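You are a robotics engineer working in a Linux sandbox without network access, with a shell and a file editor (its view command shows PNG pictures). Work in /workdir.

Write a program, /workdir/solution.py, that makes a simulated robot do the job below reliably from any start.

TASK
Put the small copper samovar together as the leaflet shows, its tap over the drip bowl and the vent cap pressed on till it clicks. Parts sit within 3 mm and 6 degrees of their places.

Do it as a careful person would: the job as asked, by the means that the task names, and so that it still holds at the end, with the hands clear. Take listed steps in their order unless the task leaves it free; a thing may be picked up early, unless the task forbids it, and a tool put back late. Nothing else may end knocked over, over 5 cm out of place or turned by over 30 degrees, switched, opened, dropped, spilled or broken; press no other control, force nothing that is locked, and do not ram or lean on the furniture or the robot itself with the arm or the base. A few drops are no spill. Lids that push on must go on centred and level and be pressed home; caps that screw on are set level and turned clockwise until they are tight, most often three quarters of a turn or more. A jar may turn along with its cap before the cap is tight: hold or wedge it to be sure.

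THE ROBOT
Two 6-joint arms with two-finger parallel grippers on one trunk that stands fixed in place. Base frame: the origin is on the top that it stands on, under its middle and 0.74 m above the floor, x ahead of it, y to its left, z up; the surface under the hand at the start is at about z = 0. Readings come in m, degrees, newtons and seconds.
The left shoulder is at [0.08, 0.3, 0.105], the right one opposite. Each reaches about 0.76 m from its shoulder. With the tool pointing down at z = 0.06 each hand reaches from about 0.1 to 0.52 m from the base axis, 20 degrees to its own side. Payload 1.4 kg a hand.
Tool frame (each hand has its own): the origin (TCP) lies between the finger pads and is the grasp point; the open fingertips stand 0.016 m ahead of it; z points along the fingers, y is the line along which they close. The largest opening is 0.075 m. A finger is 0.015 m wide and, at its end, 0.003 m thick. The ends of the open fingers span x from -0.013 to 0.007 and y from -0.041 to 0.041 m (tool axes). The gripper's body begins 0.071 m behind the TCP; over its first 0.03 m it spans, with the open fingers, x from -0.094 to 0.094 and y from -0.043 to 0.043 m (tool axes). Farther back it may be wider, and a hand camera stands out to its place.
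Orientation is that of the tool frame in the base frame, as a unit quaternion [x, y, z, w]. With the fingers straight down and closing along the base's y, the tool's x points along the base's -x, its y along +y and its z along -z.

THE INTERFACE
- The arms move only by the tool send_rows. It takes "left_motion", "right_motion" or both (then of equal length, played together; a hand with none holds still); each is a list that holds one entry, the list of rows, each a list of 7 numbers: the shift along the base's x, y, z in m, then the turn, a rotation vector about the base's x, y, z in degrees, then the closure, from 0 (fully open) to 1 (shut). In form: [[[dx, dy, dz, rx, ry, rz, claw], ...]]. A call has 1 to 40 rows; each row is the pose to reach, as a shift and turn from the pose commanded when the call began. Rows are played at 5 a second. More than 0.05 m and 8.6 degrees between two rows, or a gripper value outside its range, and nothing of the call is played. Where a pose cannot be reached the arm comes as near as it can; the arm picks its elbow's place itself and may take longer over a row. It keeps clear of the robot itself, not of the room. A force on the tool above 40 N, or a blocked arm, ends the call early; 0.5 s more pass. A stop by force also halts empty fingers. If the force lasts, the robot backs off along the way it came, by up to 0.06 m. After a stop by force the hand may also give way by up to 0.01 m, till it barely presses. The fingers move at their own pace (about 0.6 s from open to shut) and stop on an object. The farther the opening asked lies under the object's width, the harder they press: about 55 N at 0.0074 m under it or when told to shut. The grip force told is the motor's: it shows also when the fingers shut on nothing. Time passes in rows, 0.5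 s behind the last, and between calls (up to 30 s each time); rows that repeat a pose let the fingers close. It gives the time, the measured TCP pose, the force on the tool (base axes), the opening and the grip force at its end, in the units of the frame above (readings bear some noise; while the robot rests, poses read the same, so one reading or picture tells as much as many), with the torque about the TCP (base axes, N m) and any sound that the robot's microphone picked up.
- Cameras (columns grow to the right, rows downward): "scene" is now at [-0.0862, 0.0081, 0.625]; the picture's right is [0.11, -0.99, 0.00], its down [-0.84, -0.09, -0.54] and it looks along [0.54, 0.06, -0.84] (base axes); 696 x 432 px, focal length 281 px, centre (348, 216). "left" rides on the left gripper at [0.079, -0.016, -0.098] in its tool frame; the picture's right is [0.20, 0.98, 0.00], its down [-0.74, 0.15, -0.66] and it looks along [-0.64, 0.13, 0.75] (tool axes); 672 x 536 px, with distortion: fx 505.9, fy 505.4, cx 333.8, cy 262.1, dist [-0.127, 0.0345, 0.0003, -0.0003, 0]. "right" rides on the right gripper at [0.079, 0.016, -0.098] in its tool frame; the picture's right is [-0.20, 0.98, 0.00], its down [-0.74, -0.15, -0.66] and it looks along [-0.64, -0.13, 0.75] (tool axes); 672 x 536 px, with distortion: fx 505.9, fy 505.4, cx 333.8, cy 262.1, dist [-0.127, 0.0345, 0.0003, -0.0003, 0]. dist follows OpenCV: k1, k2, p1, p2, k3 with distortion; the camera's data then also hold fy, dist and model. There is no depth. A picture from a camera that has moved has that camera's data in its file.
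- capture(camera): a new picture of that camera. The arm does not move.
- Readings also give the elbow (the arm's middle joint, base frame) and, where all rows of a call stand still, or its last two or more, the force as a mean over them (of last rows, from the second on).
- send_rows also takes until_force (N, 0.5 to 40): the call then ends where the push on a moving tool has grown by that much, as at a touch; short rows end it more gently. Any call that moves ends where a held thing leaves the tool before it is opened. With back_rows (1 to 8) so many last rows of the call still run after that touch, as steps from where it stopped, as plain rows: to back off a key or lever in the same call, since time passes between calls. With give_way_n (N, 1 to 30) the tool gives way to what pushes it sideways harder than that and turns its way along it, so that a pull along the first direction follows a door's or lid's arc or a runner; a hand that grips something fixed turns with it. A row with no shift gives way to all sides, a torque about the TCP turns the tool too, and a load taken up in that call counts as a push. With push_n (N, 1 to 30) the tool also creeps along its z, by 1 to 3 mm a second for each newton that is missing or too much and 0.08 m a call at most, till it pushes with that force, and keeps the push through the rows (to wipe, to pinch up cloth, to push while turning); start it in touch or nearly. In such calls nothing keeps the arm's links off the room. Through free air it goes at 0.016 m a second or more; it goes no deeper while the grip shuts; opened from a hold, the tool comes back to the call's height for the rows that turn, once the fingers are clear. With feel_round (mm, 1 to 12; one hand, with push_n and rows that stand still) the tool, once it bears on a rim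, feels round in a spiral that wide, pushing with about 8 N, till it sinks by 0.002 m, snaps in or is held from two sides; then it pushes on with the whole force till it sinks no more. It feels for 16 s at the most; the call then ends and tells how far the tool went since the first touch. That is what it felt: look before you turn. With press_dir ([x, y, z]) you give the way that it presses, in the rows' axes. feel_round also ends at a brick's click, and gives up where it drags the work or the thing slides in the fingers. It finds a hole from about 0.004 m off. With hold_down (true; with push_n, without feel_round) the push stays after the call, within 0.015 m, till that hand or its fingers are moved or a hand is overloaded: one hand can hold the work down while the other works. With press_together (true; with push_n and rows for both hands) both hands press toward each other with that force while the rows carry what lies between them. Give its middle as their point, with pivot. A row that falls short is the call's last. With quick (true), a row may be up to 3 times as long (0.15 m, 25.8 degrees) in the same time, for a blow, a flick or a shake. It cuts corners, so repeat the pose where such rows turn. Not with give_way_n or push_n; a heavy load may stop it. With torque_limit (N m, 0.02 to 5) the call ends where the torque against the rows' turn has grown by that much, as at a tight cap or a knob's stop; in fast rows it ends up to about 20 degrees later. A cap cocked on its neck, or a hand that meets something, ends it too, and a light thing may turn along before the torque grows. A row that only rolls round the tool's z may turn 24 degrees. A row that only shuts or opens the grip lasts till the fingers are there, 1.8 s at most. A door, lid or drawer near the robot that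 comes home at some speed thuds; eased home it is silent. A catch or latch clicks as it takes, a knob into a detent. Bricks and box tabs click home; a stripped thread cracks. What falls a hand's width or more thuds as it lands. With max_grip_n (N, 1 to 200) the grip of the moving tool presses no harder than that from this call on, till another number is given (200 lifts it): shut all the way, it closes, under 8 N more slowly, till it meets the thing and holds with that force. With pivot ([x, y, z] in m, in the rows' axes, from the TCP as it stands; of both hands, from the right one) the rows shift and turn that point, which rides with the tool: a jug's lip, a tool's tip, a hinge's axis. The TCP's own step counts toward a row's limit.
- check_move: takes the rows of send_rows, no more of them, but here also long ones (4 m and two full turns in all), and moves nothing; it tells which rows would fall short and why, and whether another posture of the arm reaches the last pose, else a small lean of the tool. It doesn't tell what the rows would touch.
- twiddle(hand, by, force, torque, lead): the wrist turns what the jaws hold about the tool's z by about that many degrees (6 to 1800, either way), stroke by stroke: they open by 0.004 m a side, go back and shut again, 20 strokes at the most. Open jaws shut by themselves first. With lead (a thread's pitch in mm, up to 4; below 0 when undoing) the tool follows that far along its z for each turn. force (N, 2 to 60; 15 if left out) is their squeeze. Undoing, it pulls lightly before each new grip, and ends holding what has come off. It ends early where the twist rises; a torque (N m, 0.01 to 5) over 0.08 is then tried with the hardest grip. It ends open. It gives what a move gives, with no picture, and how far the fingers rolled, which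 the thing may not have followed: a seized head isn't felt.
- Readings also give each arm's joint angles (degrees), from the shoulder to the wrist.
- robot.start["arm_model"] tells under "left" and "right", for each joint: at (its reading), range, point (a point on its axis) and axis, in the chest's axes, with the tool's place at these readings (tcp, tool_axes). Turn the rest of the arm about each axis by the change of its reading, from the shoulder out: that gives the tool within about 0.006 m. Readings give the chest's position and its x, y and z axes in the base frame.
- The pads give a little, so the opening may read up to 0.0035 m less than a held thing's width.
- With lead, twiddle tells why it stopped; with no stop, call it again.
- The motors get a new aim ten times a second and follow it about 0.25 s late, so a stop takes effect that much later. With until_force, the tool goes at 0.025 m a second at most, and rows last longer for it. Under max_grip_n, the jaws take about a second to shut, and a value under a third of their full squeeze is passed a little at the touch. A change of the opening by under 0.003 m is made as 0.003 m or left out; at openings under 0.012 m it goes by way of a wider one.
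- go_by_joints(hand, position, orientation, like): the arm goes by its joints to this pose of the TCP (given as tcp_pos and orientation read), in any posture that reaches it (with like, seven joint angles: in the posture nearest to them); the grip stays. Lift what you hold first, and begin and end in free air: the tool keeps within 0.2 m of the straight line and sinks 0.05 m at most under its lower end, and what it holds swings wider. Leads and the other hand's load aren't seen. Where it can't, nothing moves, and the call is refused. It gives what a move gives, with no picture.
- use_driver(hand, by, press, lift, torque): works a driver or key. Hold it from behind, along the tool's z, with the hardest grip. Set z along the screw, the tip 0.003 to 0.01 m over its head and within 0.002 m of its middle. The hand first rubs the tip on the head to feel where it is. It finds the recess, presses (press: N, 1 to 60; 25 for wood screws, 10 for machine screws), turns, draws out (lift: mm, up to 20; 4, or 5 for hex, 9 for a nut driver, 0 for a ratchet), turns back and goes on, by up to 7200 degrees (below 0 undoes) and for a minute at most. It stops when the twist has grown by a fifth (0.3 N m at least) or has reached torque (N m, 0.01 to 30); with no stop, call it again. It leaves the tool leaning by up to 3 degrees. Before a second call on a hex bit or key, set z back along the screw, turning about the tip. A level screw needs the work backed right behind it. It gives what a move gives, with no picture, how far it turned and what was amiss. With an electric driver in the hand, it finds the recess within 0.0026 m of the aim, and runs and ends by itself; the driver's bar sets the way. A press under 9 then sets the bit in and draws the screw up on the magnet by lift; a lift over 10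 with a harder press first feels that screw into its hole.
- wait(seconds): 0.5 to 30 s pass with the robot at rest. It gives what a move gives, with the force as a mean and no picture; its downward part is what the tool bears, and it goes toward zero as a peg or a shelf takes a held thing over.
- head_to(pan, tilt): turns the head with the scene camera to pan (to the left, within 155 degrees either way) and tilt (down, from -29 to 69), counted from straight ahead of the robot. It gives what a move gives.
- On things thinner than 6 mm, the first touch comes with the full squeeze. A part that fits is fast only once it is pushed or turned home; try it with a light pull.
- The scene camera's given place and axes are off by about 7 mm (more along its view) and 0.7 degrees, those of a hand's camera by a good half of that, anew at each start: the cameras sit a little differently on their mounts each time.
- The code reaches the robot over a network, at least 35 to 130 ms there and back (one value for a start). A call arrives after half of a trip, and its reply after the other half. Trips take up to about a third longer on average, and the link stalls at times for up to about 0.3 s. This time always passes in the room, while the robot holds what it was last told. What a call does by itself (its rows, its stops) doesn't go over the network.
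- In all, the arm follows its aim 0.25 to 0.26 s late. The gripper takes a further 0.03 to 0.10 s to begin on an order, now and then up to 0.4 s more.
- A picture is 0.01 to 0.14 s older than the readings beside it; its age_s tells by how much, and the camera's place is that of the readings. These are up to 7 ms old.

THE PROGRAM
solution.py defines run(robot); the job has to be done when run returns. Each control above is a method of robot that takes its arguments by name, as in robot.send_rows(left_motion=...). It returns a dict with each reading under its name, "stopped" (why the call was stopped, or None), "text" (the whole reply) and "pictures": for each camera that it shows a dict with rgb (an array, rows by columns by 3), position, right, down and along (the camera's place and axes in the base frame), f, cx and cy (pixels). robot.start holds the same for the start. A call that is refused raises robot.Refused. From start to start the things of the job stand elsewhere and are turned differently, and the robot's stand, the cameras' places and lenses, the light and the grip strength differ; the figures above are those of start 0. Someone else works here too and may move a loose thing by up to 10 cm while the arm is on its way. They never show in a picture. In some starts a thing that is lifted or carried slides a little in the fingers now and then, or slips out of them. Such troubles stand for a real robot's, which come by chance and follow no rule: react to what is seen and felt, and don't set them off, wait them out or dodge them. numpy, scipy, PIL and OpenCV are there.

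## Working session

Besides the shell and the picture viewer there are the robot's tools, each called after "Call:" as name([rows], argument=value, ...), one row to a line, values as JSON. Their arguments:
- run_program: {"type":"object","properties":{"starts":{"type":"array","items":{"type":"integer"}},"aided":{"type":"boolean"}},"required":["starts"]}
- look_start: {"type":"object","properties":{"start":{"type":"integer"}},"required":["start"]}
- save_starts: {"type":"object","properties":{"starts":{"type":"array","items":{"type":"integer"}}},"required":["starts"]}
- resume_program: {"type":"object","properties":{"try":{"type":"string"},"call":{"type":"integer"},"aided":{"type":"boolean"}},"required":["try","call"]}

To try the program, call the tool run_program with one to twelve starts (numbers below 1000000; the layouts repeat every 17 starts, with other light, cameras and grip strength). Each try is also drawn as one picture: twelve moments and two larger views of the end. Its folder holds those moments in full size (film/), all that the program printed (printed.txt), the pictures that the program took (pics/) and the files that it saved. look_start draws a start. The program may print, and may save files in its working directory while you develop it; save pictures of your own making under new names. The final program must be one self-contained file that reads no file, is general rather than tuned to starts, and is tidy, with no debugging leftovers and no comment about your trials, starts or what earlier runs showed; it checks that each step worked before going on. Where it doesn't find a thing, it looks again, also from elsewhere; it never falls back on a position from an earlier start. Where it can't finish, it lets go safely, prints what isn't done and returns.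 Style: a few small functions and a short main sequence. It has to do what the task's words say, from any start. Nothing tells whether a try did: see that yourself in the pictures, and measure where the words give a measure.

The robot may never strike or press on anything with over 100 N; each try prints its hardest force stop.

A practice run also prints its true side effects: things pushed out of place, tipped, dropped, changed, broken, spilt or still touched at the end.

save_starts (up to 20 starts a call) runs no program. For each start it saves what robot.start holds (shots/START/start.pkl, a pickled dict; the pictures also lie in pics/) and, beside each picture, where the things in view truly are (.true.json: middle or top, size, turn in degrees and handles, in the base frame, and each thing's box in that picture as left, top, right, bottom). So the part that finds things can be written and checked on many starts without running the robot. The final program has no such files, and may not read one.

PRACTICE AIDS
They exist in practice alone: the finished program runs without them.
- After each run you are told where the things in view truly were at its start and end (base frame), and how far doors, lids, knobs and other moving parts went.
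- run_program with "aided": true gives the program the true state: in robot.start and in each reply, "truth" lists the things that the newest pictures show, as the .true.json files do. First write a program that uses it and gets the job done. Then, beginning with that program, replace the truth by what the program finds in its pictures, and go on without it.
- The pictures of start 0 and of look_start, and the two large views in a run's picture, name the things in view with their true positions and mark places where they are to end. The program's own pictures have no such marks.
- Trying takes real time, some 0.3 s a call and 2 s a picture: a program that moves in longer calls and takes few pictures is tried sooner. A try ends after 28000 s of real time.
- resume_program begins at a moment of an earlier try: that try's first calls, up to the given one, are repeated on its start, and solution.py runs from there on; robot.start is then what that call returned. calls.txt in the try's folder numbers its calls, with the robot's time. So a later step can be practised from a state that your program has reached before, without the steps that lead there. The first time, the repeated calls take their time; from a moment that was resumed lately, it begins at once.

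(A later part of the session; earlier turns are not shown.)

```bash
cd /workdir; cat src/3_vision.py src/4_arm.py
```

```text
# ---------------------------------------------------------------- fitting models to pictures

class View:
    """A picture with its lens and its edges."""

    def __init__(self, picture):
        self.rgb = np.asarray(picture['rgb'], np.float32)
        self.size = np.array(self.rgb.shape[1::-1])
        self.f = np.array([picture['f'], picture.get('fy', picture['f'])])
        self.centre = np.array([picture['cx'], picture['cy']])
        self.dist = np.array(picture.get('dist', np.zeros(5)), float)
        axes = np.c_[picture['right'], picture['down'], picture['along']]
        self.T = pose(picture['position'], Rotation.from_matrix(axes).as_matrix())
        smooth = cv2.GaussianBlur(16 * np.sqrt(self.rgb + 10), (0, 0), .8)
        self.gx, self.gy = cv2.Sobel(smooth, -1, 1, 0, scale=.125), cv2.Sobel(smooth, -1, 0, 1, scale=.125)
        self.bearings = np.array([self.evidence(a) for a in np.arange(8) * np.pi / 8])

    def evidence(self, angle):
        """A half-size map of the edges that face this way, less what clutter alone would give."""
        c, s = np.float32([np.cos(angle), np.sin(angle)])
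        across, along = norm(c * self.gx + s * self.gy, axis=-1), norm(c * self.gy - s * self.gx, axis=-1)
        edges = cv2.pyrDown(cv2.dilate(self.sureness(across, along), np.ones((3, 3))))
        return edges - .6 * cv2.blur(edges, (15, 15))

    @staticmethod
    def sureness(across, along):
        clean = np.maximum(across - 2 * along, 0) ** 2
        return clean / (clean + 9)

    def project(self, points):
        x, y = (points[:, :2] / np.maximum(points[:, 2:], .01)).T
        k1, k2, p1, p2, k3 = self.dist
        r2 = np.minimum(x * x + y * y, 1.5)
        g = 1 + r2 * (k1 + r2 * (k2 + r2 * k3)) + 2 * (p1 * y + p2 * x)
        return np.c_[x * g + p2 * r2, y * g + p1 * r2] * self.f + self.centre

    def shows(self, points):
        px = self.project(points)
        return ((px > 3) & (px < self.size - 4)).all(1) & (points[:, 2] > .02)

    def outline(self, solids, T, screens=(), gap=4):
        """The visible lines of solids at T (camera frame), as points and directions about gap pixels apart."""
        eye = inv(T)[:3, 3]
        points, ways = (np.vstack(x) for x in zip(*(s.edges(eye, gap * norm(eye) / self.f[0]) for s in solids)))
        keep = self.shows(apply(T, points))
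        for others, at in [(solids, T), *screens]:
            back = inv(at)
            keep[keep] = ~hidden(others, back[:3, 3], apply(back @ T, points[keep]))
        return points[keep], ways[keep]

    def trace(self, T, points, ways):
        """The pixels of outline points, and the normals there."""
        px = self.project(apply(T, points))
        tangent = unit(self.project(apply(T, points + 1e-4 * ways)) - px)
        return px, tangent[:, ::-1] * [1, -1]

    def rates(self, T, points, normals):
        """How many pixels the points move along their normals for a twist of the solid."""
        seen = apply(T, points)
        g = normals * self.f / seen[:, 2:]
        g = np.c_[g, -(g * seen[:, :2]).sum(1) / seen[:, 2]] @ T[:3, :3]
        return np.c_[g, np.cross(points, g)]

    def snap(self, px, normals, sigma):
        """The way along each normal to the likeliest edge, and a weight for it."""
        steps = np.arange(-int(2.5 * sigma + 2), int(2.5 * sigma + 2) + 1)
        at = np.float32(px[:, None] + steps[:, None] * normals[:, None])
        gx, gy = (cv2.remap(g, at[..., 0], at[..., 1], cv2.INTER_LINEAR) for g in (self.gx, self.gy))
        nx, ny = normals.T[..., None, None]
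        across, along = norm(gx * nx + gy * ny, axis=-1), norm(gy * nx - gx * ny, axis=-1)
        a, b, c = across[:, :-2], across[:, 1:-1], across[:, 2:]
        way = steps[1:-1] + np.clip(.5 * (a - c) / np.minimum(a - 2 * b + c, -1e-6), -1, 1)
        weight = ((b >= a) & (b > c)) * self.sureness(b, along[:, 1:-1]) * np.exp(-.5 * (way / sigma) ** 2)
        best = np.arange(len(px)), weight.argmax(1)
        return way[best], weight[best]

    def slide(self, px, normals, reach):
        """How well an outline meets the edges for each shift within reach pixels, and those shifts."""
        r = int(reach / 2) + 1
        maps = np.pad(self.bearings, ((0, 0), (r, r), (r, r)))
        facing = np.round(np.arctan2(normals[:, 1], normals[:, 0]) * 8 / np.pi).astype(int) % 8
        total = sum(maps[k, v:v + 2 * r + 1, u:u + 2 * r + 1] for (u, v), k in zip(np.int32(px / 2 + .5), facing))
        return total / (len(px) + 10), 2 * np.stack(np.meshgrid(*[np.arange(-r, r + 1)] * 2), -1)

    def refine(self, solids, T, guess, stiffness, screens):
        """Pulls the outline onto the edges. Gives the share that fits, the pose and what the edges tell of it."""
        for i, sigma in enumerate((3, 3, 2, 2, 1.3, 1.3, 1, 1)):
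            if i % 3 == 0:
                points, ways = self.outline(solids, T, screens)
            if len(points) < 10:
                return 0., T, np.zeros((6, 6))
            px, normals = self.trace(T, points, ways)
            way, weight = self.snap(px, normals, sigma)
            J = self.rates(T, points, normals)
            pull = J.T * weight / sigma ** 2
            T = T @ nudge(np.linalg.solve(pull @ J + stiffness, pull @ way - stiffness @ twist(inv(guess) @ T)))
        return weight.sum() / (len(weight) + 5), T, pull @ J

    def hunches(self, solids, middle, guess, cov, screens):
        """Rough poses at which the outline meets edges, each with a score."""
        seen = apply(guess, middle)[0]
        ray, far = unit(seen) @ guess[:3, :3], norm(seen)
        J = np.r_[self.rates(guess, np.array([middle, middle]), np.eye(2)), [np.r_[ray, np.cross(middle, ray)]]]
        S = J @ cov @ J.T
        gain, layers = cov @ J.T @ inv(S), int(50 * S[2, 2] ** .5 / far + .5)
        rarity = inv(S + np.diag([2, 2, (.02 * far) ** 2]))
        for depth in np.arange(-layers, layers + 1) * .04 * far:
            T = guess @ nudge(gain @ [0, 0, depth])
            points, ways = self.outline(solids, T, screens, 6)
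            if len(points) >= 10:
                score, moves = self.slide(*self.trace(T, points, ways), 3.5 * max(S[0, 0], S[1, 1]) ** .5 + 2)
                moves = np.dstack([moves, np.full(score.shape, depth)])
                score = score - .004 * (moves @ rarity * moves).sum(-1)
                peaks = score >= cv2.dilate(score, np.ones((5, 5)))
                for k in np.argsort(-score[peaks])[:3]:
                    yield score[peaks][k], guess @ nudge(gain @ moves[peaks][k])

    def locate(self, solids, middle, guess, cov, screens=(), turns=np.eye(4)[None], tries=4):
        """The best fit near the guess, or near the guess after one of the turns; with the turn that it took."""
        found = []
        for other in turns:
            back = adjoint(inv(other))
            start, doubt = guess @ other, back @ cov @ back.T
            found += [(score, T, start, inv(doubt), other)
                      for score, T in self.hunches(solids, middle, start, doubt, screens)]
        found = [(1, guess, guess, inv(cov), np.eye(4))] + sorted(found, key=lambda f: -f[0])[:tries]
        return max([(*self.refine(solids, *f[1:4], screens), f[4]) for f in found], key=lambda f: f[0])


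# ---------------------------------------------------------------- the robot

LOW, HIGH = np.array([[-148, -88, 28, -88, -75, -118], [148, 118, 175, 88, 75, 118]]) * DEG
FINGER = [(12.7, -6, 5.9, .1, 2.8), (-14.3, -26.9, 6, .1, 7.5), (-49, -57.4, 7, 5.7, 21.2), (-71, -75, 8, 2, 24)]
TRUNK = [Lathe([(0, 0), (55, 0), (55, 20), (35, 70), (0, 70)]), *tube(30, (0, 0, 0), (-150, 0, 600))]
PEDESTAL = [Lathe([(0, 0), (55, 0), (55, 150), (0, 150)]), box((-40, 40), (-105, 105), (0, 12))]


def finger_solids(gap):
    """Both fingers in the tool frame; FINGER lists cross sections as z, x from and to, y from and to."""
    return [Block([(x, side * (y + gap / MM / 2), z) for z, *span in sections for x in span[:2] for y in span[2:]])
            for side in (1, -1) for sections in (FINGER[:2], FINGER[1:])]


def hand_balls(gap, side):
    """Centres and radii of balls that fill the fingers, and with some margin the gripper and its camera."""
    balls = [(x, y, -91, 26, 0) for x in (-76, -40, -4) for y in (-42, 0, 42)]
    balls += [(-44, 0, -125, 45, 0), (-44, 0, -166, 45, 0), (25, 0, -115, 24, 0), (55, 8 * side, -108, 24, 0),
              (82, 16 * side, -103, 27, 0)]
    for z in (14, 9, 3, -4, -13, -24, -38, -54):
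        x0, x1, y0, y1 = (np.interp(-z, [-s[0] for s in FINGER], [s[k] for s in FINGER]) for k in range(1, 5))
        r = (y1 - y0) / 2
        balls += [(x, way * (y0 + r), z, r, way) for x in np.linspace(x0 + r, x1 - r, 4) for way in (1, -1)]
    balls = np.array(balls)
    return balls[:, :3] * MM + np.multiply.outer(gap, balls[:, 4:] * [0, .5, 0]), balls[:, 3] * MM


def rates(function, error):
    """How the pose that the function gives twists with each entry of the error."""
    return twist(inv(function(error)) @ function(error + 1e-6 * np.eye(len(error)))).T / 1e-6


class Head:
    """The scene camera, and how far it lies from its given place."""

    def __init__(self, robot):
        self.robot, self.error, self.doubt = robot, np.zeros(6), spread(np.r_[5, 5, 9], .6)

    def picture(self):
        self.view = View(self.robot.capture(camera='scene')['pictures']['scene'])

    def camera(self, error):
        return self.view.T @ nudge(error)


class Arm:
    """An arm with its gripper and camera.

    Its error holds the joints' zero offsets and twists of the tool (a drift that changes with the posture), of the
    camera's mount and of the arm's stand.
    """
    DRIFT = spread(.5, .12)

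    def __init__(self, robot, name):
        self.robot, self.name, self.side = robot, name, -1 if name == 'left' else 1
        self.base = shift(*robot.start['arm_model'][name]['point'][0][:2])
        self.error = np.zeros(24)
        self.doubt = block_diag(np.diag(np.r_[1.2, .8, .8, 3.5, 1.5, 2] * DEG) ** 2, self.DRIFT,
                                spread(np.r_[3.5, 3.5, 5], .3), spread(3, .4))
        self.note(robot.start)
        self.aim, self.gap, self.load, self.span = self.reading, WIDEST, None, 0
        self.mount = inv(self.reading) @ View(robot.start['pictures'][name]).T
        self.q_seen = self.q

    def note(self, reply):
        self.reply, self.opening = reply, reply[self.name + '_opening']
        self.reading = pose(reply[self.name + '_tcp_pos'],
                            Rotation.from_quat(reply[self.name + '_orientation']).as_matrix())
        self.q = self.solve(self.reading)

    def frames(self, q):
        """The poses of the upper arm, the forearm, the wrist and the tool."""
        upper = self.base @ turn(Z, q[..., 0]) @ shift(.02, 0, .105) @ turn(Y, q[..., 1])
        fore = upper @ shift(z=.264) @ turn(Y, q[..., 2])
        wrist = fore @ shift(-.06, 0, .245) @ turn(Y, q[..., 3])
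        return upper, fore, wrist, wrist @ shift(z=.074) @ turn(X, q[..., 4]) @ turn(Z, q[..., 5]) @ shift(.044, 0, .1663)

    def solve(self, T):
        """The joint angles for a tool pose; where it is too far off, the elbow comes out below its range."""
        W = inv(self.base) @ T @ shift(-.044, 0, -.1663)
        yaw = np.arctan2(W[..., 1, 3], W[..., 0, 3])
        W = turn(Z, -yaw) @ W
        lean = np.arctan2(W[..., 0, 2], W[..., 2, 2]) % (2 * np.pi)
        r, z = W[..., 0, 3] - .02 - .074 * np.sin(lean), W[..., 2, 3] - .105 - .074 * np.cos(lean)
        upper, fore = .264, np.hypot(.06, .245)
        bend = np.arccos(np.clip((r * r + z * z - upper ** 2 - fore ** 2) / (2 * upper * fore), -1, 1))
        shoulder = np.arctan2(r, z) - np.arctan2(fore * np.sin(bend), upper + fore * np.cos(bend))
        elbow = bend + np.arctan2(.06, .245)
        return np.stack([yaw, shoulder, elbow, lean - shoulder - elbow, -np.arcsin(np.clip(W[..., 1, 2], -1, 1)),
                         np.arctan2(W[..., 1, 0], W[..., 1, 1])], -1)

    def tool(self, error=None, q=None):
        """Where the tool truly is."""
        error, q = self.error if error is None else error, self.q if q is None else q
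        stand = self.base @ nudge(error[..., 18:]) @ inv(self.base)
        return stand @ self.frames(q + error[..., :6])[3] @ nudge(error[..., 6:12])

    def joints(self, T):
        """The joint readings at which the tool truly is at T."""
        stand = self.base @ nudge(self.error[18:]) @ inv(self.base)
        return self.solve(inv(stand) @ T @ inv(nudge(self.error[6:12]))) - self.error[:6]

    def camera(self, error):
        return self.tool(error) @ self.mount @ nudge(error[..., 12:18])

    def picture(self):
        self.view = View(self.robot.capture(camera=self.name)['pictures'][self.name])
        self.q = self.solve(pose(self.reading[:3, 3], (self.view.T @ inv(self.mount))[:3, :3]))

    def balls(self, q, gap):
        """Centres and radii of balls round the hand and the links, and the hand's distance from the upper arm."""
        upper, fore, wrist, _ = self.frames(q + self.error[:6])
        centres, radii = hand_balls(gap, self.side)
        centres = apply(self.tool(q=q), centres)
        local = apply(inv(upper), centres)
        local[..., 2] -= np.clip(local[..., 2], 0, .264)
        links = [apply(fore, np.array([[0, 0, 0], [-.04, 0, .06], [-.06, 0, .12], [-.06, 0, .18], [-.06, 0, .245]])),
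                 apply(wrist, np.array([[.04, 0, .074]])), apply(upper, np.array([[0, 0, .15], [0, 0, .21]]))]
        return (np.concatenate([centres, *links], -2), np.r_[radii, [.05] * 8],
                (norm(local, axis=-1) - radii).min(-1) - .05)

    def play(self, poses, rest=1, **options):
        """Sends the tool through poses as the readings count them."""
        claw = float(np.clip(1 - self.gap / WIDEST, 0, 1))
        poses = [*poses, *[poses[-1]] * rest]
        for first in range(0, len(poses), 20):
            part = np.array(poses[first:first + 20])
            rows = np.c_[part[:, :3, 3] - self.aim[:3, 3], twist(part @ inv(self.aim))[:, 3:] / DEG, [claw] * len(part)]
            self.note(self.robot.send_rows(**{self.name + '_motion': [rows.tolist()]}, **options))
            self.aim = part[-1]
            if self.reply['stopped'] or 'out of reach' in self.reply['text']:
                self.aim = self.reading
                raise Trouble(f'the {self.name} arm stopped: {self.reply["stopped"] or "out of reach"}')

    def swing(self, *postures):
        """Goes straight in the joints from one posture to the next."""
        poses, last = [], self.solve(self.aim)
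        for q in postures:
            way = self.frames(np.linspace(last, q, 50))[3]
            steps = twist(inv(way[:-1]) @ way[1:])
            rows = int(49 * max(norm(steps[:, :3], axis=1).max() / .04, norm(steps[:, 3:], axis=1).max() / .13)) + 1
            poses += [*self.frames(np.linspace(last, q, rows + 1)[1:])[3], way[-1]]
            last = q
        self.play(poses, rest=0)

    def steer(self, T, step=.02, **options):
        """Takes the tool straight to where it truly is at T, allowing for how far it now lags its aim."""
        want = self.frames(self.joints(T))[3]
        way = np.r_[want[:3, 3] - self.reading[:3, 3], twist(want @ inv(self.frames(self.q)[3]))[3:]]
        rows = int(max(norm(way[:3]) / step, norm(way[3:]) / .1)) + 1
        moves = nudge(np.linspace(0 * way, way, rows + 1)[1:])
        self.play(pose(self.aim[:3, 3] + moves[:, :3, 3], moves[:, :3, :3] @ self.aim[:3, :3]), **options)

    def move(self, way, **options):
        self.steer(pose(way) @ self.tool(), **options)

    def grip(self, gap, **options):
        self.gap = gap
        self.play([self.aim], rest=2, **options)
```

```bash
cd /workdir; cat src/5_belief.py src/6_plan.py
```

```text
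# ---------------------------------------------------------------- knowing where things are

class Belief:
    """A Kalman filter over the cameras' errors and the parts' poses. A held part's pose counts from the tool."""
    FOUND = .36

    def __init__(self, eyes, parts):
        self.eyes, self.parts = eyes, parts
        self.cov = block_diag(*[member.doubt for member in eyes + parts])
        first = 0
        for member in eyes + parts:
            member.slot = slice(first, first + len(member.doubt))
            first = member.slot.stop

    def select(self, part):
        return np.eye(len(self.cov))[part.slot]

    def loosen(self, part, cov):
        self.cov[part.slot, part.slot] += cov

    def forget(self, part, T, cov):
        part.T, self.cov[part.slot], self.cov[:, part.slot] = T, 0, 0
        self.loosen(part, cov)

    def correct(self, H, before, after, miss):
        """Takes in that H times the state, with covariance before, came out at miss with covariance after."""
        gain = self.cov @ H.T @ inv(before)
        self.cov -= gain @ (before - after) @ gain.T
        self.cov = (self.cov + self.cov.T) / 2
        step = gain @ miss
        for eye in self.eyes:
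            eye.error += step[eye.slot]
        for part in self.parts:
            if part.T is not None:
                part.T = part.T @ nudge(step[part.slot])

    def assume(self, H, miss, noise):
        """Takes in a constraint unless what has been seen speaks against it."""
        S = H @ self.cov @ H.T + noise
        if miss @ inv(S) @ miss > 30:
            return False
        self.correct(H, S, 0 * S, miss)
        return True

    def ground(self, part, height, mm=.3):
        """The part stands upright at that height."""
        miss = twist(inv(part.T) @ shift(z=height - part.T[2, 3]) @ upright(part.T))
        return self.assume(self.select(part)[2:5], miss[2:5], spread(mm, .2)[2:5, 2:5])

    def hand_over(self, part, arm, take):
        """Counts the part's pose from the tool as it is taken, and from the base again as it is let go."""
        held = inv(arm.tool()) @ part.T if take else part.T
        F = np.eye(len(self.cov))
        F[part.slot, arm.slot] = (-1 if take else 1) * adjoint(inv(held)) @ rates(arm.tool, arm.error)
        self.cov = F @ self.cov @ F.T
        part.T, part.holder, arm.load = (held, arm, part) if take else (arm.tool() @ held, None, None)

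    def wander(self, arm):
        """The drift is lost, little by little, as the posture changes."""
        kept = np.exp(-norm(arm.q - arm.q_seen) / (40 * DEG))
        drift = slice(arm.slot.start + 6, arm.slot.start + 12)
        arm.q_seen = arm.q
        arm.error[6:12] *= kept
        self.cov[drift] *= kept
        self.cov[:, drift] *= kept
        self.cov[drift, drift] += (1 - kept ** 2) * arm.DRIFT

    def expect(self, eye, part):
        """The part's pose in the camera's frame, and how that twists with the state."""
        guess, H = inv(eye.camera(eye.error)) @ part.where(), self.select(part)
        H[:, eye.slot] -= adjoint(inv(guess)) @ rates(eye.camera, eye.error)
        if part.holder:
            H[:, part.holder.slot] += adjoint(inv(part.T)) @ rates(part.holder.tool, part.holder.error)
        return guess, H

    def screens(self, eye, part):
        """What may hide the part from that camera."""
        back = inv(eye.camera(eye.error))
        screens = []
        if isinstance(eye, Arm):
            screens.append((finger_solids(eye.opening) + [box((-95, 28), (-90, 90), (-72, -90))], back @ eye.tool()))
        ray = apply(back @ part.where(), part.middle)[0]
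        for other in self.parts:
            if other is not part and other.T is not None:
                at = back @ other.where()
                middle = apply(at, other.middle)[0]
                nearest = ray * np.clip(middle @ ray / (ray @ ray), 0, 1)
                if norm(middle - nearest) < 1.3 * (other.radius + part.radius):
                    screens.append((other.solids, at))
        return screens

    def see(self, eye, part, stray, turns=np.eye(4)[None]):
        """Fits the part to the eye's last picture. Its pose is loosened by stray if it proves to have moved."""
        guess, H = self.expect(eye, part)
        S = H @ self.cov @ H.T + self.blur(part, guess)
        score, T, told, other = eye.view.locate(part.solids, part.middle, guess, S + stray, self.screens(eye, part), turns)
        if score < self.FOUND:
            return False
        if other[0, 0] < 1:
            F = np.eye(len(self.cov))
            F[part.slot, part.slot] = back = adjoint(inv(other))
            self.cov, part.T, stray = F @ self.cov @ F.T, part.T @ other, back @ stray @ back.T
            guess, H = self.expect(eye, part)
            S = H @ self.cov @ H.T + self.blur(part, guess)
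        pull = (told + inv(S + stray)) @ twist(inv(guess) @ T)
        odds = [pull @ inv(told + inv(C)) @ pull - np.linalg.slogdet(np.eye(6) + told @ C)[1] for C in (S, S + stray)]
        if odds[1] > odds[0] + 6 or other[0, 0] < 1:
            self.loosen(part, stray)
            S = S + stray
        after = inv(told + inv(S))
        self.correct(H, S, after, after @ pull)
        return True

    @staticmethod
    def blur(part, guess):
        """What one picture can't tell, as models and edges are true to a tenth of a millimetre only."""
        middle = apply(guess, part.middle)[0]
        depth = np.r_[middle @ guess[:3, :3], 0, 0, 0] * .1 * MM / part.radius
        about = adjoint(pose(part.middle))
        return np.outer(depth, depth) + about @ spread(.12, .15 * MM / part.radius / DEG) @ about.T

    def see_fingers(self, arm):
        """The fingers show where the camera sits on the hand."""
        at = shift(z=-20 * MM)
        solids = [Block(apply(inv(at), block.corners) / MM) for block in finger_solids(arm.opening)]
        guess, H = inv(arm.mount @ nudge(arm.error[12:18])) @ at, np.zeros((6, len(self.cov)))
        H[:, arm.slot.start + 12:arm.slot.start + 18] = -adjoint(inv(guess))
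        S = H @ self.cov @ H.T + spread(.25, .3)
        score, T, told, _ = arm.view.locate(solids, np.zeros(3), guess, S, tries=8)
        if score > self.FOUND:
            self.correct(H, S, inv(told + inv(S)), twist(inv(guess) @ T))
        return score


# ---------------------------------------------------------------- choosing grips and ways

BACK = 65 * MM
REGRIP = 6.


class Planner:
    """Rates postures against everything that stands about."""

    def __init__(self, arms, parts):
        self.arms, self.parts, self.tray = arms, parts, None
        self.furniture = furniture()
        self.fixed = np.vstack([cloud(TRUNK, 8 * MM)] + [apply(arm.base, cloud(PEDESTAL, 8 * MM)) for arm in arms])

    def floor(self, p):
        """The height of the tray or the table there."""
        return TRAY_FLOOR * (abs(apply(inv(self.tray), p[:3])[0, :2]) < (.16, .305)).all()

    def obstacles(self, without=None, mover=None):
        points = [self.fixed, apply(self.tray, self.furniture)]
        points += [apply(p.T, p.cloud) for p in self.parts if p.T is not None and p is not without and not p.holder]
        for arm in self.arms:
            if mover and arm is not mover:
                centres, radii, _ = arm.balls(arm.q, arm.opening)
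                points += [centres + np.outer(radii, way) for way in np.r_[np.eye(3), -np.eye(3)]]
        return cKDTree(np.vstack(points), balanced_tree=False)

    @staticmethod
    def room(arm, q, gap, tree, load=None):
        """How far the arm, and what it carries, keeps from everything in these postures, up to 30 mm."""
        centres, radii, room = arm.balls(q, gap)
        if load:
            centres = np.concatenate([centres, apply(arm.tool(q=q) @ load.T, load.sparse)], -2)
            radii = np.r_[radii, np.zeros(len(load.sparse))]
        for group in (radii < .015, radii >= .015):
            near = tree.query(centres[..., group, :], eps=.1, distance_upper_bound=.03 + radii[group].max())[0]
            room = np.minimum(room, (np.minimum(near, centres[..., group, 2]) - radii[group]).min(-1))
        return np.minimum(room, .03)

    def rate(self, arm, stations, gap, tree):
        """The cost of passing through each row of tool poses; infinite where one is out of reach or blocked."""
        q = arm.joints(stations)
        slack = np.minimum(q - LOW, HIGH - q).min((-1, -2))
        cost, reached = np.full(slack.shape, np.inf), (slack > 2 * DEG) & (np.ptp(q[..., 5], axis=-1) < 1)
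        if reached.any():
            q = q[reached]
            room = self.room(arm, q, np.broadcast_to(gap, cost.shape)[reached, None], tree)
            sight = apply(stations[reached, 0], np.linspace((0, 0, 10 * MM), arm.mount[:3, 3], 20)[3:14])
            blind = tree.query(sight, distance_upper_bound=6 * MM)[0].min(-1) < 1
            price = (4 * MM / np.maximum(room, 1e-4)).mean(-1) + 5 * DEG / slack[reached] + 3 * blind
            price += q[:, 0, 4] ** 2 + .2 * q[:, 0, 5] ** 2
            cost[reached] = np.where(room.min(-1) > 1.2 * MM, price, np.inf)
        return cost

    @staticmethod
    def rise(part, T, seated):
        """How far the part goes straight up from T before it may travel."""
        return max(part.entry + 20 * MM if seated else 0, 60 * MM - T[2, 3])

    def rate_grips(self, arm, part, T, tools, tree, seated=False, gap=None):
        """The cost of coming along the fingers to these tool poses and lifting the part from T, or the reverse."""
        tools = tools[..., None, :, :]
        lifted = shift(z=self.rise(part, T, seated) * np.array([.4, 1])) @ tools
        return self.rate(arm, np.concatenate([tools @ shift(z=-BACK * np.array([0, .25, .6, 1])), lifted], -3),
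                         gap or part.gaps, tree)

    def own_fit(self, part):
        """What each grip costs for the part's own shape."""
        centres, radii = hand_balls(part.gaps[:, None], 0)
        way = part.grips[..., None, :, :] @ shift(z=-BACK * np.array([0, .15, .3, .6]))
        room = (cKDTree(part.cloud).query(apply(way, centres))[0] - radii).min((-1, -2))
        lean = ((PITCHES[:, None] - 15 * DEG) / (35 * DEG)) ** 2
        return np.where((room > .3 * MM) & (part.widths > 0), 2 * MM / np.maximum(room, 2 * MM) + lean, np.inf)

    def spots(self, part, tree):
        """Free places to put the part down, spread over the middle of the table, and which turns of it fit there."""
        def room(T, points):
            points = apply(T, np.r_[points, points + [0, 0, .035]])
            return np.minimum(tree.query(points, eps=.1, distance_upper_bound=.04)[0].min(-1), .04)

        grid = np.array([shift(x, y, self.floor(np.r_[x, y, 0]))
                         for x in np.arange(.16, .51, .02) for y in np.arange(-.44, .45, .02)])
        free = room(grid, cloud(part.solids[:1], 12 * MM)) - .02 * norm(grid[:, :2, 3] - (.3, 0), axis=1)
        spots = []
        for T in grid[np.argsort(-free)][:(free > 8 * MM).sum()]:
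            if len(spots) < 24 and all(norm(T[:2, 3] - other[:2, 3]) > .07 for other in spots):
                spots.append(T)
        spots = np.reshape(spots, (-1, 1, 4, 4)) @ TURNS
        return spots, room(spots, part.sparse) > 12 * MM

    def outlook(self, part, tree):
        """What it costs to get the part home, by way of spots if need be: from each grip, and from each spot."""
        fit, home = self.own_fit(part), part.home()
        value = np.array([self.rate_grips(arm, part, home, home @ part.grips, tree, True) for arm in self.arms])
        value = np.tile(value.reshape(2, len(PITCHES), part.folds, -1).min(2), part.folds) + fit
        yield value, None, None
        spots, free = self.spots(part, tree)
        at = np.stack([self.rate_grips(arm, part, shift(), spots[:, :1, None] @ part.grips, tree)
                       for arm in self.arms], 1)
        at = np.stack([np.roll(at, -k, -1) for k in range(len(HEADINGS))], 1)
        at[~free] = np.inf
        for _ in range(2):
            rest = (at + value).min((2, 3, 4)) + REGRIP
            value = np.minimum(value, (at + rest[..., None, None, None]).min((0, 1)) + fit)
        yield value, spots, np.where(free, np.minimum(rest, 1e3), np.inf)

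    def choose_grip(self, part, keep=None):
        """The hand and the grip (indices) with which to take the part; keep is favoured."""
        tree = self.obstacles(without=part)
        now = np.array([self.rate_grips(arm, part, part.T, part.T @ part.grips, tree, part.seated) for arm in self.arms])
        if keep:
            now[keep] -= 1
        for value, _, _ in self.outlook(part, tree):
            total = now + value
            if total.min() < REGRIP + 2:
                break
        if np.isinf(total.min()):
            raise Trouble(f'no grip reaches the {part.name}')
        return np.unravel_index(total.argmin(), total.shape)

    def choose_place(self, part):
        """Where to take the held part: home, as a turn from its seat, or else to a spot."""
        arm, tree, home = part.holder, self.obstacles(without=part), part.home()
        gap = min(arm.span + 10 * MM, WIDEST)
        cost = self.rate_grips(arm, part, home, home @ part.turns @ inv(part.T), tree, True, gap)
        if np.isfinite(cost.min()):
            return part.turns[cost.argmin()], None
        *_, (_, spots, rest) = self.outlook(part, tree)
        cost = self.rate_grips(arm, part, shift(), spots @ inv(part.T), tree, False, gap) + rest
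        if np.isinf(cost.min()):
            raise Trouble(f'there is no place to put the {part.name} down')
        return None, spots[np.unravel_index(cost.argmin(), cost.shape)]

    def route(self, arm, goal):
        """Postures that lead the arm to the goal posture through free air."""
        tree, rng = self.obstacles(mover=arm), np.random.default_rng(0)
        gap, ends = max(arm.gap, arm.opening), np.array([arm.q, goal])
        tight = self.room(arm, ends, gap, tree, arm.load)

        def free(q):
            along = norm(arm.tool(q=q)[:, None, :3, 3] - arm.tool(q=ends)[:, :3, 3], axis=-1)
            need = np.minimum((np.minimum(.7 * tight, tight - MM) + .2 * along).min(1), 25 * MM)
            return self.room(arm, q, gap, tree, arm.load) > need

        raised = np.vstack([np.linspace(*ends, 3) + np.array([0, -1, .3, 0, 0, 0]) * k * DEG for k in (6, 14, 28)])
        for count in (0, 30, 120):
            extra = ends[0] + rng.random((count, 1)) * (ends[1] - ends[0])
            extra = np.r_[raised, extra + rng.normal(0, (.3, .4, .4, .4, .15, .2), (count, 6))]
            extra = np.clip(extra, LOW + .05, HIGH - .05)
            nodes = np.r_[ends, extra[free(extra)]]
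            length = norm((nodes[:, None] - nodes) * (2, 2, 1.5, 1, 1, .7), axis=-1) + .1
            for _ in range(count + 30):
                total, before = dijkstra(length, indices=1, return_predecessors=True)
                if np.isinf(total[0]):
                    break
                path = [0]
                while path[-1] != 1:
                    path.append(before[path[-1]])
                blocked = [(a, b) for a, b in zip(path, path[1:])
                           if not free(np.linspace(nodes[a], nodes[b], int(length[a, b] / .04) + 2)).all()]
                if not blocked:
                    return nodes[path[1:]]
                for a, b in blocked:
                    length[a, b] = length[b, a] = np.inf
        raise Trouble(f'the {arm.name} arm finds no free way')
```

```bash
cd /workdir; cat src/8_job.py src/9_main.py dev/aided.py dev/tail.py
```

```text
# ---------------------------------------------------------------- the job

class Job:
    def __init__(self, robot):
        self.robot, self.head, self.arms = robot, Head(robot), [Arm(robot, 'left'), Arm(robot, 'right')]
        self.parts = samovar()
        self.foot = self.parts[0]
        self.belief, self.planner = Belief([self.head, *self.arms], self.parts), Planner(self.arms, self.parts)

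    # ---- moving and looking

    @staticmethod
    def parking(arm):
        return np.array([-80 * arm.side, 8, 70, 75, 0, 0]) * DEG

    def go(self, arm, q):
        if abs(arm.q - q).max() > 3 * DEG:
            arm.swing(*self.planner.route(arm, q))

    def park(self, *arms):
        for arm in arms:
            self.go(arm, self.parking(arm))

    def travel(self, arm, T):
        self.park(*[other for other in self.arms if other is not arm])
        self.go(arm, arm.joints(T))

    def picture(self, arm):
        arm.picture()
        self.belief.wander(arm)

    def see_standing(self, eye, part, mm=4, degrees=5, turns=np.eye(4)[None]):
        """Looks for a part that stands near where it was; one that stands flat is held to that."""
        if not self.belief.see(eye, part, part.stray(mm, degrees, 1.5, 4), turns):
            return False
        self.belief.ground(part, part.home()[2, 3] if part.seated else self.planner.floor(part.T[:, 3]))
        return True

    def see_held(self, part, mm=3, degrees=5):
        """Looks for a part between the fingers, where it may have slid along the pads."""
        pads = adjoint(inv(part.T) @ shift(z=8 * MM))
        slide = pads @ spread(np.r_[mm, .3, mm], np.r_[1, degrees, 1]) @ pads.T + part.stray(0, 3, 0, 0)
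        return self.belief.see(part.holder, part, slide)

    def in_view(self, eye, part):
        return eye.view.shows(apply(inv(eye.camera(eye.error)) @ part.where(), part.sparse)).mean()

    def see_others(self, arm, near=None):
        for part in self.parts:
            if part.T is not None and not part.holder and part is not near and self.in_view(arm, part) > .7:
                if near is None or norm(part.T[:3, 3] - near.where()[:3, 3]) < .16:
                    self.see_standing(arm, part)

    def viewpoints(self, arm, point, count):
        """Postures, as unlike as can be, from which the hand's camera sees that point."""
        rng = np.random.default_rng(0)
        swing, pitch, roll, far = rng.uniform((-.9, 0, -1.1, .24), (.9, .8, 1.1, .36), (400, 4)).T
        way = point - arm.base[:3, 3]
        R = turn(Z, np.arctan2(way[1], way[0]) + swing) @ turn(Y, np.pi - pitch) @ turn(Z, roll)
        tools = pose(point) @ R @ inv(arm.mount @ shift(0, -.2 * far, far) @ pose(R=arm.mount[:3, :3].T))
        q = arm.joints(tools)
        q = q[(np.minimum(q - LOW, HIGH - q).min(1) > 6 * DEG) & (tools[:, 2, 3] > .11)]
        q = q[self.planner.room(arm, q, WIDEST + .04, self.planner.obstacles(mover=arm)) >= .03]
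        chosen = [norm(q[:, 4:], axis=1).argmin()]
        while len(chosen) < count:
            chosen.append(norm(q[:, None] - q[chosen], axis=-1).min(1).argmax())
        return q[[chosen[0], *sorted(chosen[1:], key=lambda k: q[k, 5])]]

    def get_ready(self):
        for arm in self.arms:
            arm.swing(np.array([0, -18, 92, 76, 0, 0]) * DEG, self.parking(arm))
            self.picture(arm)
            self.belief.see_fingers(arm)
        self.survey()

    def calibrate(self, arm):
        """Looks at the foot from several sides, which shows how the arm lies off its readings."""
        self.park(*[other for other in self.arms if other is not arm])
        for q in self.viewpoints(arm, apply(self.foot.T, np.array([-.03, 0, .02]))[0], 5):
            self.go(arm, q)
            arm.play([arm.aim], rest=0)
            self.picture(arm)
            if self.see_standing(arm, self.foot):
                self.see_others(arm, None)

    # ---- taking and putting

    def approach(self, part):
        """Brings a hand before the part, looking again until the part is where the grip was planned for."""
        choice = self.planner.choose_grip(part)
        for _ in range(5):
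            arm, grip, planned = self.arms[choice[0]], part.grips[choice[1:]], part.T
            arm.gap, arm.span = part.gaps[choice[2]], part.widths[choice[2]]
            self.travel(arm, part.T @ grip @ shift(z=-BACK))
            arm.play([arm.aim], rest=0)
            self.picture(arm)
            if self.see_standing(arm, part, 8, 10):
                self.see_others(arm, part)
            else:
                self.search(part, arm)
            before, choice = choice, self.planner.choose_grip(part, keep=choice)
            if choice == before and norm(twist(inv(planned @ grip) @ part.T @ grip) * np.r_[1, 1, 1, .1, .1, .1]) < .025:
                return arm, grip
        raise Trouble(f'the {part.name} does not stay where it was seen')

    def pick(self, part):
        arm, grip = self.approach(part)
        arm.steer(part.T @ grip @ shift(z=-28 * MM))
        self.picture(arm)
        if not self.see_standing(arm, part):
            arm.steer(arm.tool() @ shift(z=-35 * MM))
            raise Trouble(f'the {part.name} is gone')
        arm.steer(part.T @ grip @ shift(z=-8 * MM), step=.01)
        for _ in range(3):
            miss = (part.T @ grip - arm.tool())[:3, 3]
            if norm(miss) > .9 * MM:
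                arm.move(miss, step=.01)
        arm.grip(0)
        if abs(arm.opening + 1.5 * MM - arm.span) > 3.5 * MM:
            self.retreat(arm)
            raise Trouble(f'the fingers missed the {part.name}')
        rise, part.seated = self.planner.rise(part, part.T, part.seated), False
        self.take(arm, part)
        arm.move([0, 0, rise], step=.015)
        self.picture(arm)
        if not self.see_held(part):
            print('NOT SEEN IN HAND', part.name)

    def take(self, arm, part):
        """The pads draw the part's axis to their middle."""
        self.belief.hand_over(part, arm, True)
        pads = adjoint(inv(part.T) @ shift(z=8 * MM))
        self.belief.loosen(part, pads @ spread(np.r_[.5, 2, .4], np.r_[2, 1, 1]) @ pads.T + part.stray(0, 2, 0, 0))
        points = np.array([[0, 0, part.tip], [0, 0, part.tip + .02]] + [[0, .02, part.tip]] * int(arm.span < .01))
        across = part.T[1, :3] + 0 * points
        self.belief.assume(np.c_[across, np.cross(points, across)] @ self.belief.select(part),
                           -apply(part.T, points)[:, 1], np.eye(len(points)) * (.2 * MM) ** 2)

    def retreat(self, arm):
        """Opens the fingers and draws them straight back."""
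        arm.grip(min(arm.span + 10 * MM, WIDEST))
        if arm.load:
            part = arm.load
            self.belief.hand_over(part, arm, False)
            self.belief.loosen(part, part.stray(1, 2, 2, 2))
        arm.steer(arm.tool() @ shift(z=-BACK), step=.015)

    def line_up(self, part, goal, entry):
        """Brings the held part down to just over the place that goal gives."""
        arm = part.holder
        for height in (14 * MM, 8 * MM):
            arm.steer(shift(z=entry + height) @ goal() @ inv(part.T), step=.01)
            if height > 10 * MM:
                self.check_held(part)
        for _ in range(4):
            miss = (shift(z=entry + 3 * MM) @ goal() - part.where())[:3, 3]
            if norm(miss[:2]) < .5 * MM and miss[2] > -2 * MM:
                break
            arm.move(miss * [1, 1, miss[2] < 0], step=.01)

    def check_held(self, part):
        self.picture(part.holder)
        if not self.see_held(part):
            print('NOT SEEN IN HAND', part.name)
        if self.in_view(part.holder, part.parent) > .3:
            self.see_standing(part.holder, part.parent, 2, 3)

    def lower(self, part, goal):
        """Lets the part straight down until it bears on something. Gives how far above the goal that is."""
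        arm, blocked = part.holder, 0
        while blocked < 4 * MM and (miss := (goal - part.where())[:3, 3])[2] < 4 * MM:
            step = np.clip(2 * MM - miss[2], 3 * MM, 7 * MM)
            arm.move(np.r_[.6 * miss[:2], -step], step=.004)
            blocked = max(0, blocked + step + miss[2] - (goal - part.where())[2, 3])
        return (part.where() - goal)[2, 3]

    def press(self, part):
        """Pushes the held part down, keeping the hand over it, until it clicks."""
        arm = part.holder
        start, aim = arm.tool(), arm.aim
        for _ in range(14):
            arm.steer(shift(z=arm.tool()[2, 3] - start[2, 3] - 4 * MM) @ start)
            print(arm.reply['text'][-80:] if 'click' in arm.reply['text'] else '', end='')
            if 'click' in arm.reply['text'] or arm.reply[arm.name + '_contact_force'][2] > 34:
                break
        clicked = 'click' in arm.reply['text']
        print('press', clicked, arm.reply[arm.name + '_contact_force'], np.round((arm.tool() - start)[:3, 3] / MM, 1))
        arm.play(pose(np.linspace(arm.aim[:3, 3], aim[:3, 3], 4), aim[:3, :3]))
        return clicked

    def put(self, part):
        """Takes the held part home, or if this grip can't, to a spot from which another can."""
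        arm, (home, spot) = part.holder, self.planner.choose_place(part)
        goal = (lambda: spot) if home is None else (lambda: part.home() @ home)
        self.travel(arm, shift(z=self.planner.rise(part, goal(), spot is None)) @ goal() @ inv(part.T))
        arm.play([arm.aim], rest=0)
        self.check_held(part)
        self.line_up(part, goal, part.entry if spot is None else 0)
        left = self.lower(part, goal())
        if part.name == 'vent cap' and spot is None:
            self.press(part)
        self.retreat(arm)
        part.seated = spot is None
        self.picture(arm)
        seen = self.see_standing(arm, part)
        self.report(part, goal, left, seen)


def run(robot):
    job = Job(robot)
    job.get_ready()
    for arm in job.arms:
        job.calibrate(arm)
    for part in job.parts[1:]:
        for _ in range(4):
            try:
                if not part.seated:
                    job.pick(part)
                    job.put(part)
            except Trouble as trouble:
                print('TROUBLE', trouble)
                for arm in job.arms:
                    if arm.load:
                        job.retreat(arm)
                job.park(*job.arms)
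                job.search(part, None)
    job.park(*job.arms)
def place_true(self, part):
    T = true_pose(TRUTH[part.name])
    T[2, 3] = self.planner.floor(T[:, 3])
    if part.folds == 24: T = pose(T[:3, 3])
    self.belief.forget(part, T, part.stray(4, 3))
def survey(self):
    self.robot.head_to(pan=0, tilt=58)
    self.head.picture()
    self.planner.tray = pose(np.r_[TRUTH['green tray']['centre'][:2], 0])
    for part in self.parts:
        if part.name in TRUTH: place_true(self, part)
        else: print('unseen', part.name)
def search(self, part, arm):
    print('search', part.name, LAST['fit'][0])
    self.head.picture(); place_true(self, part)
def report(self, part, goal, left, seen):
    self.head.picture()
    t, e = TRUTH[part.name], twist(inv(goal()) @ part.T)
    print(CALLS[0], part.name, 'home' if part.seated else 'spot', 'left %.1f' % (left / MM), '' if seen else 'UNSEEN', 'true', fmt((true_pose(t) - goal())[:3, 3] / MM, 0), t['tilt'])
Job.survey, Job.search, Job.report = survey, search, report


# ================= development only
import pickle, time, traceback
LOG = []
NAMES = dict(zip(['samovar foot', 'iron grate', 'brass drip bowl', 'copper samovar tank', 'brass tap key', 'copper samovar lid', 'brass vent cap', 'brass crown', 'small white teapot', 'steel tea infuser', 'small teapot lid'],
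                 ['foot', 'grate', 'drip bowl', 'tank', 'tap key', 'lid', 'vent cap', 'crown', 'teapot', 'infuser', 'teapot lid']))
TRUTH = {}
CALLS = [0]
def true_pose(t):
    T = turn(Z, (t['yaw'] + 90) * DEG)
    T[:3, 3] = np.array(t['centre']) - T[:3, 0] * {'samovar foot': -.040, 'copper samovar tank': -.0255}.get(t['name'], 0)
    T[2, 3] = t['foot_top_z'][0]
    return T
class Spy:
    def __init__(s, robot):
        s.robot, s.start, s.Refused = robot, robot.start, robot.Refused
        s.keep('start', {}, robot.start)
    def keep(s, name, kw, r):
        for t in r.get('truth') or []: TRUTH[NAMES.get(t['name'], t['name'])] = t
        slim = {k: v for k, v in r.items() if k != 'pictures'}
        slim['pictures'] = {c: {k: (v if k != 'rgb' else cv2.imencode('.png', np.asarray(v))[1]) for k, v in p.items()} for c, p in (r.get('pictures') or {}).items()}
        LOG.append(('call', CALLS[0], name, kw, slim))
    def __getattr__(s, name):
        def call(**kw):
            r = getattr(s.robot, name)(**kw); CALLS[0] += 1
            s.keep(name, kw, r); return r
        return call
def note(tag, **kw): LOG.append(('note', CALLS[0], tag, kw))
def fmt(v, n=1): return '[' + ' '.join('%.*f' % (n, x) for x in np.ravel(v)) + ']'
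_locate, _see = View.locate, Belief.see
LAST = {}
def locate(self, *a, **k):
    LAST['fit'] = r = _locate(self, *a, **k); LAST['guess'], LAST['cov'] = a[2], a[3]; return r
View.locate = locate
def see(self, eye, part, *a, **k):
    screens = [(n, T) for s, T in self.screens(eye, part) for n in [([p.name for p in self.parts if p.solids is s] + ['hand'])[0]]]
    c0 = np.trace(self.cov[part.slot, part.slot][:3, :3]); H = self.expect(eye, part)[1]; S = H @ self.cov @ H.T
    ok = _see(self, eye, part, *a, **k)
    note('see', eye=getattr(eye, 'name', 'scene'), part=part.name, ok=ok, fit=LAST['fit'], guess=LAST['guess'], S=S, held=bool(part.holder), seated=part.seated, where=part.where(), T=part.T,
         camera=eye.camera(eye.error), q=getattr(eye, 'q', None), error=eye.error.copy(), opening=getattr(eye, 'opening', 0), screens=screens, truth=TRUTH.get(part.name),
         mount=getattr(eye, 'mount', None), moved=np.trace(self.cov[part.slot, part.slot][:3, :3]) > c0 * 1.01)
    return ok
Belief.see = see
def trace(cls, name):
    old = getattr(cls, name)
    def new(self, *a, **k):
        note('>' + name, part=getattr(a[0], 'name', None) if a else None)
        r = old(self, *a, **k)
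        note('<' + name, poses={p.name: p.where() for p in self.parts if p.T is not None})
        return r
    setattr(cls, name, new)
for n in ('pick', 'put', 'line_up', 'lower', 'retreat', 'take', 'calibrate'): trace(Job, n)
_play = Arm.play
def play(self, poses, *a, **k):
    try: _play(self, poses, *a, **k)
    finally: note('play', arm=self.name, aim=self.aim, reading=self.reading, tool=self.tool(), load=self.load and self.load.where(), force=self.reply[self.name + '_contact_force'], opening=self.opening)
Arm.play = play
_run = run
def run(robot):
    t0 = time.process_time()
    try: _run(Spy(robot))
    except Exception: traceback.print_exc(file=__import__('sys').stdout)
    print('calls', CALLS[0], 'cpu %.0f' % (time.process_time() - t0), 'clock', [e[4]['clock'] for e in LOG if e[0] == 'call' and 'clock' in e[4]][-1])
    pickle.dump(LOG, open('log.pkl', 'wb'))
```

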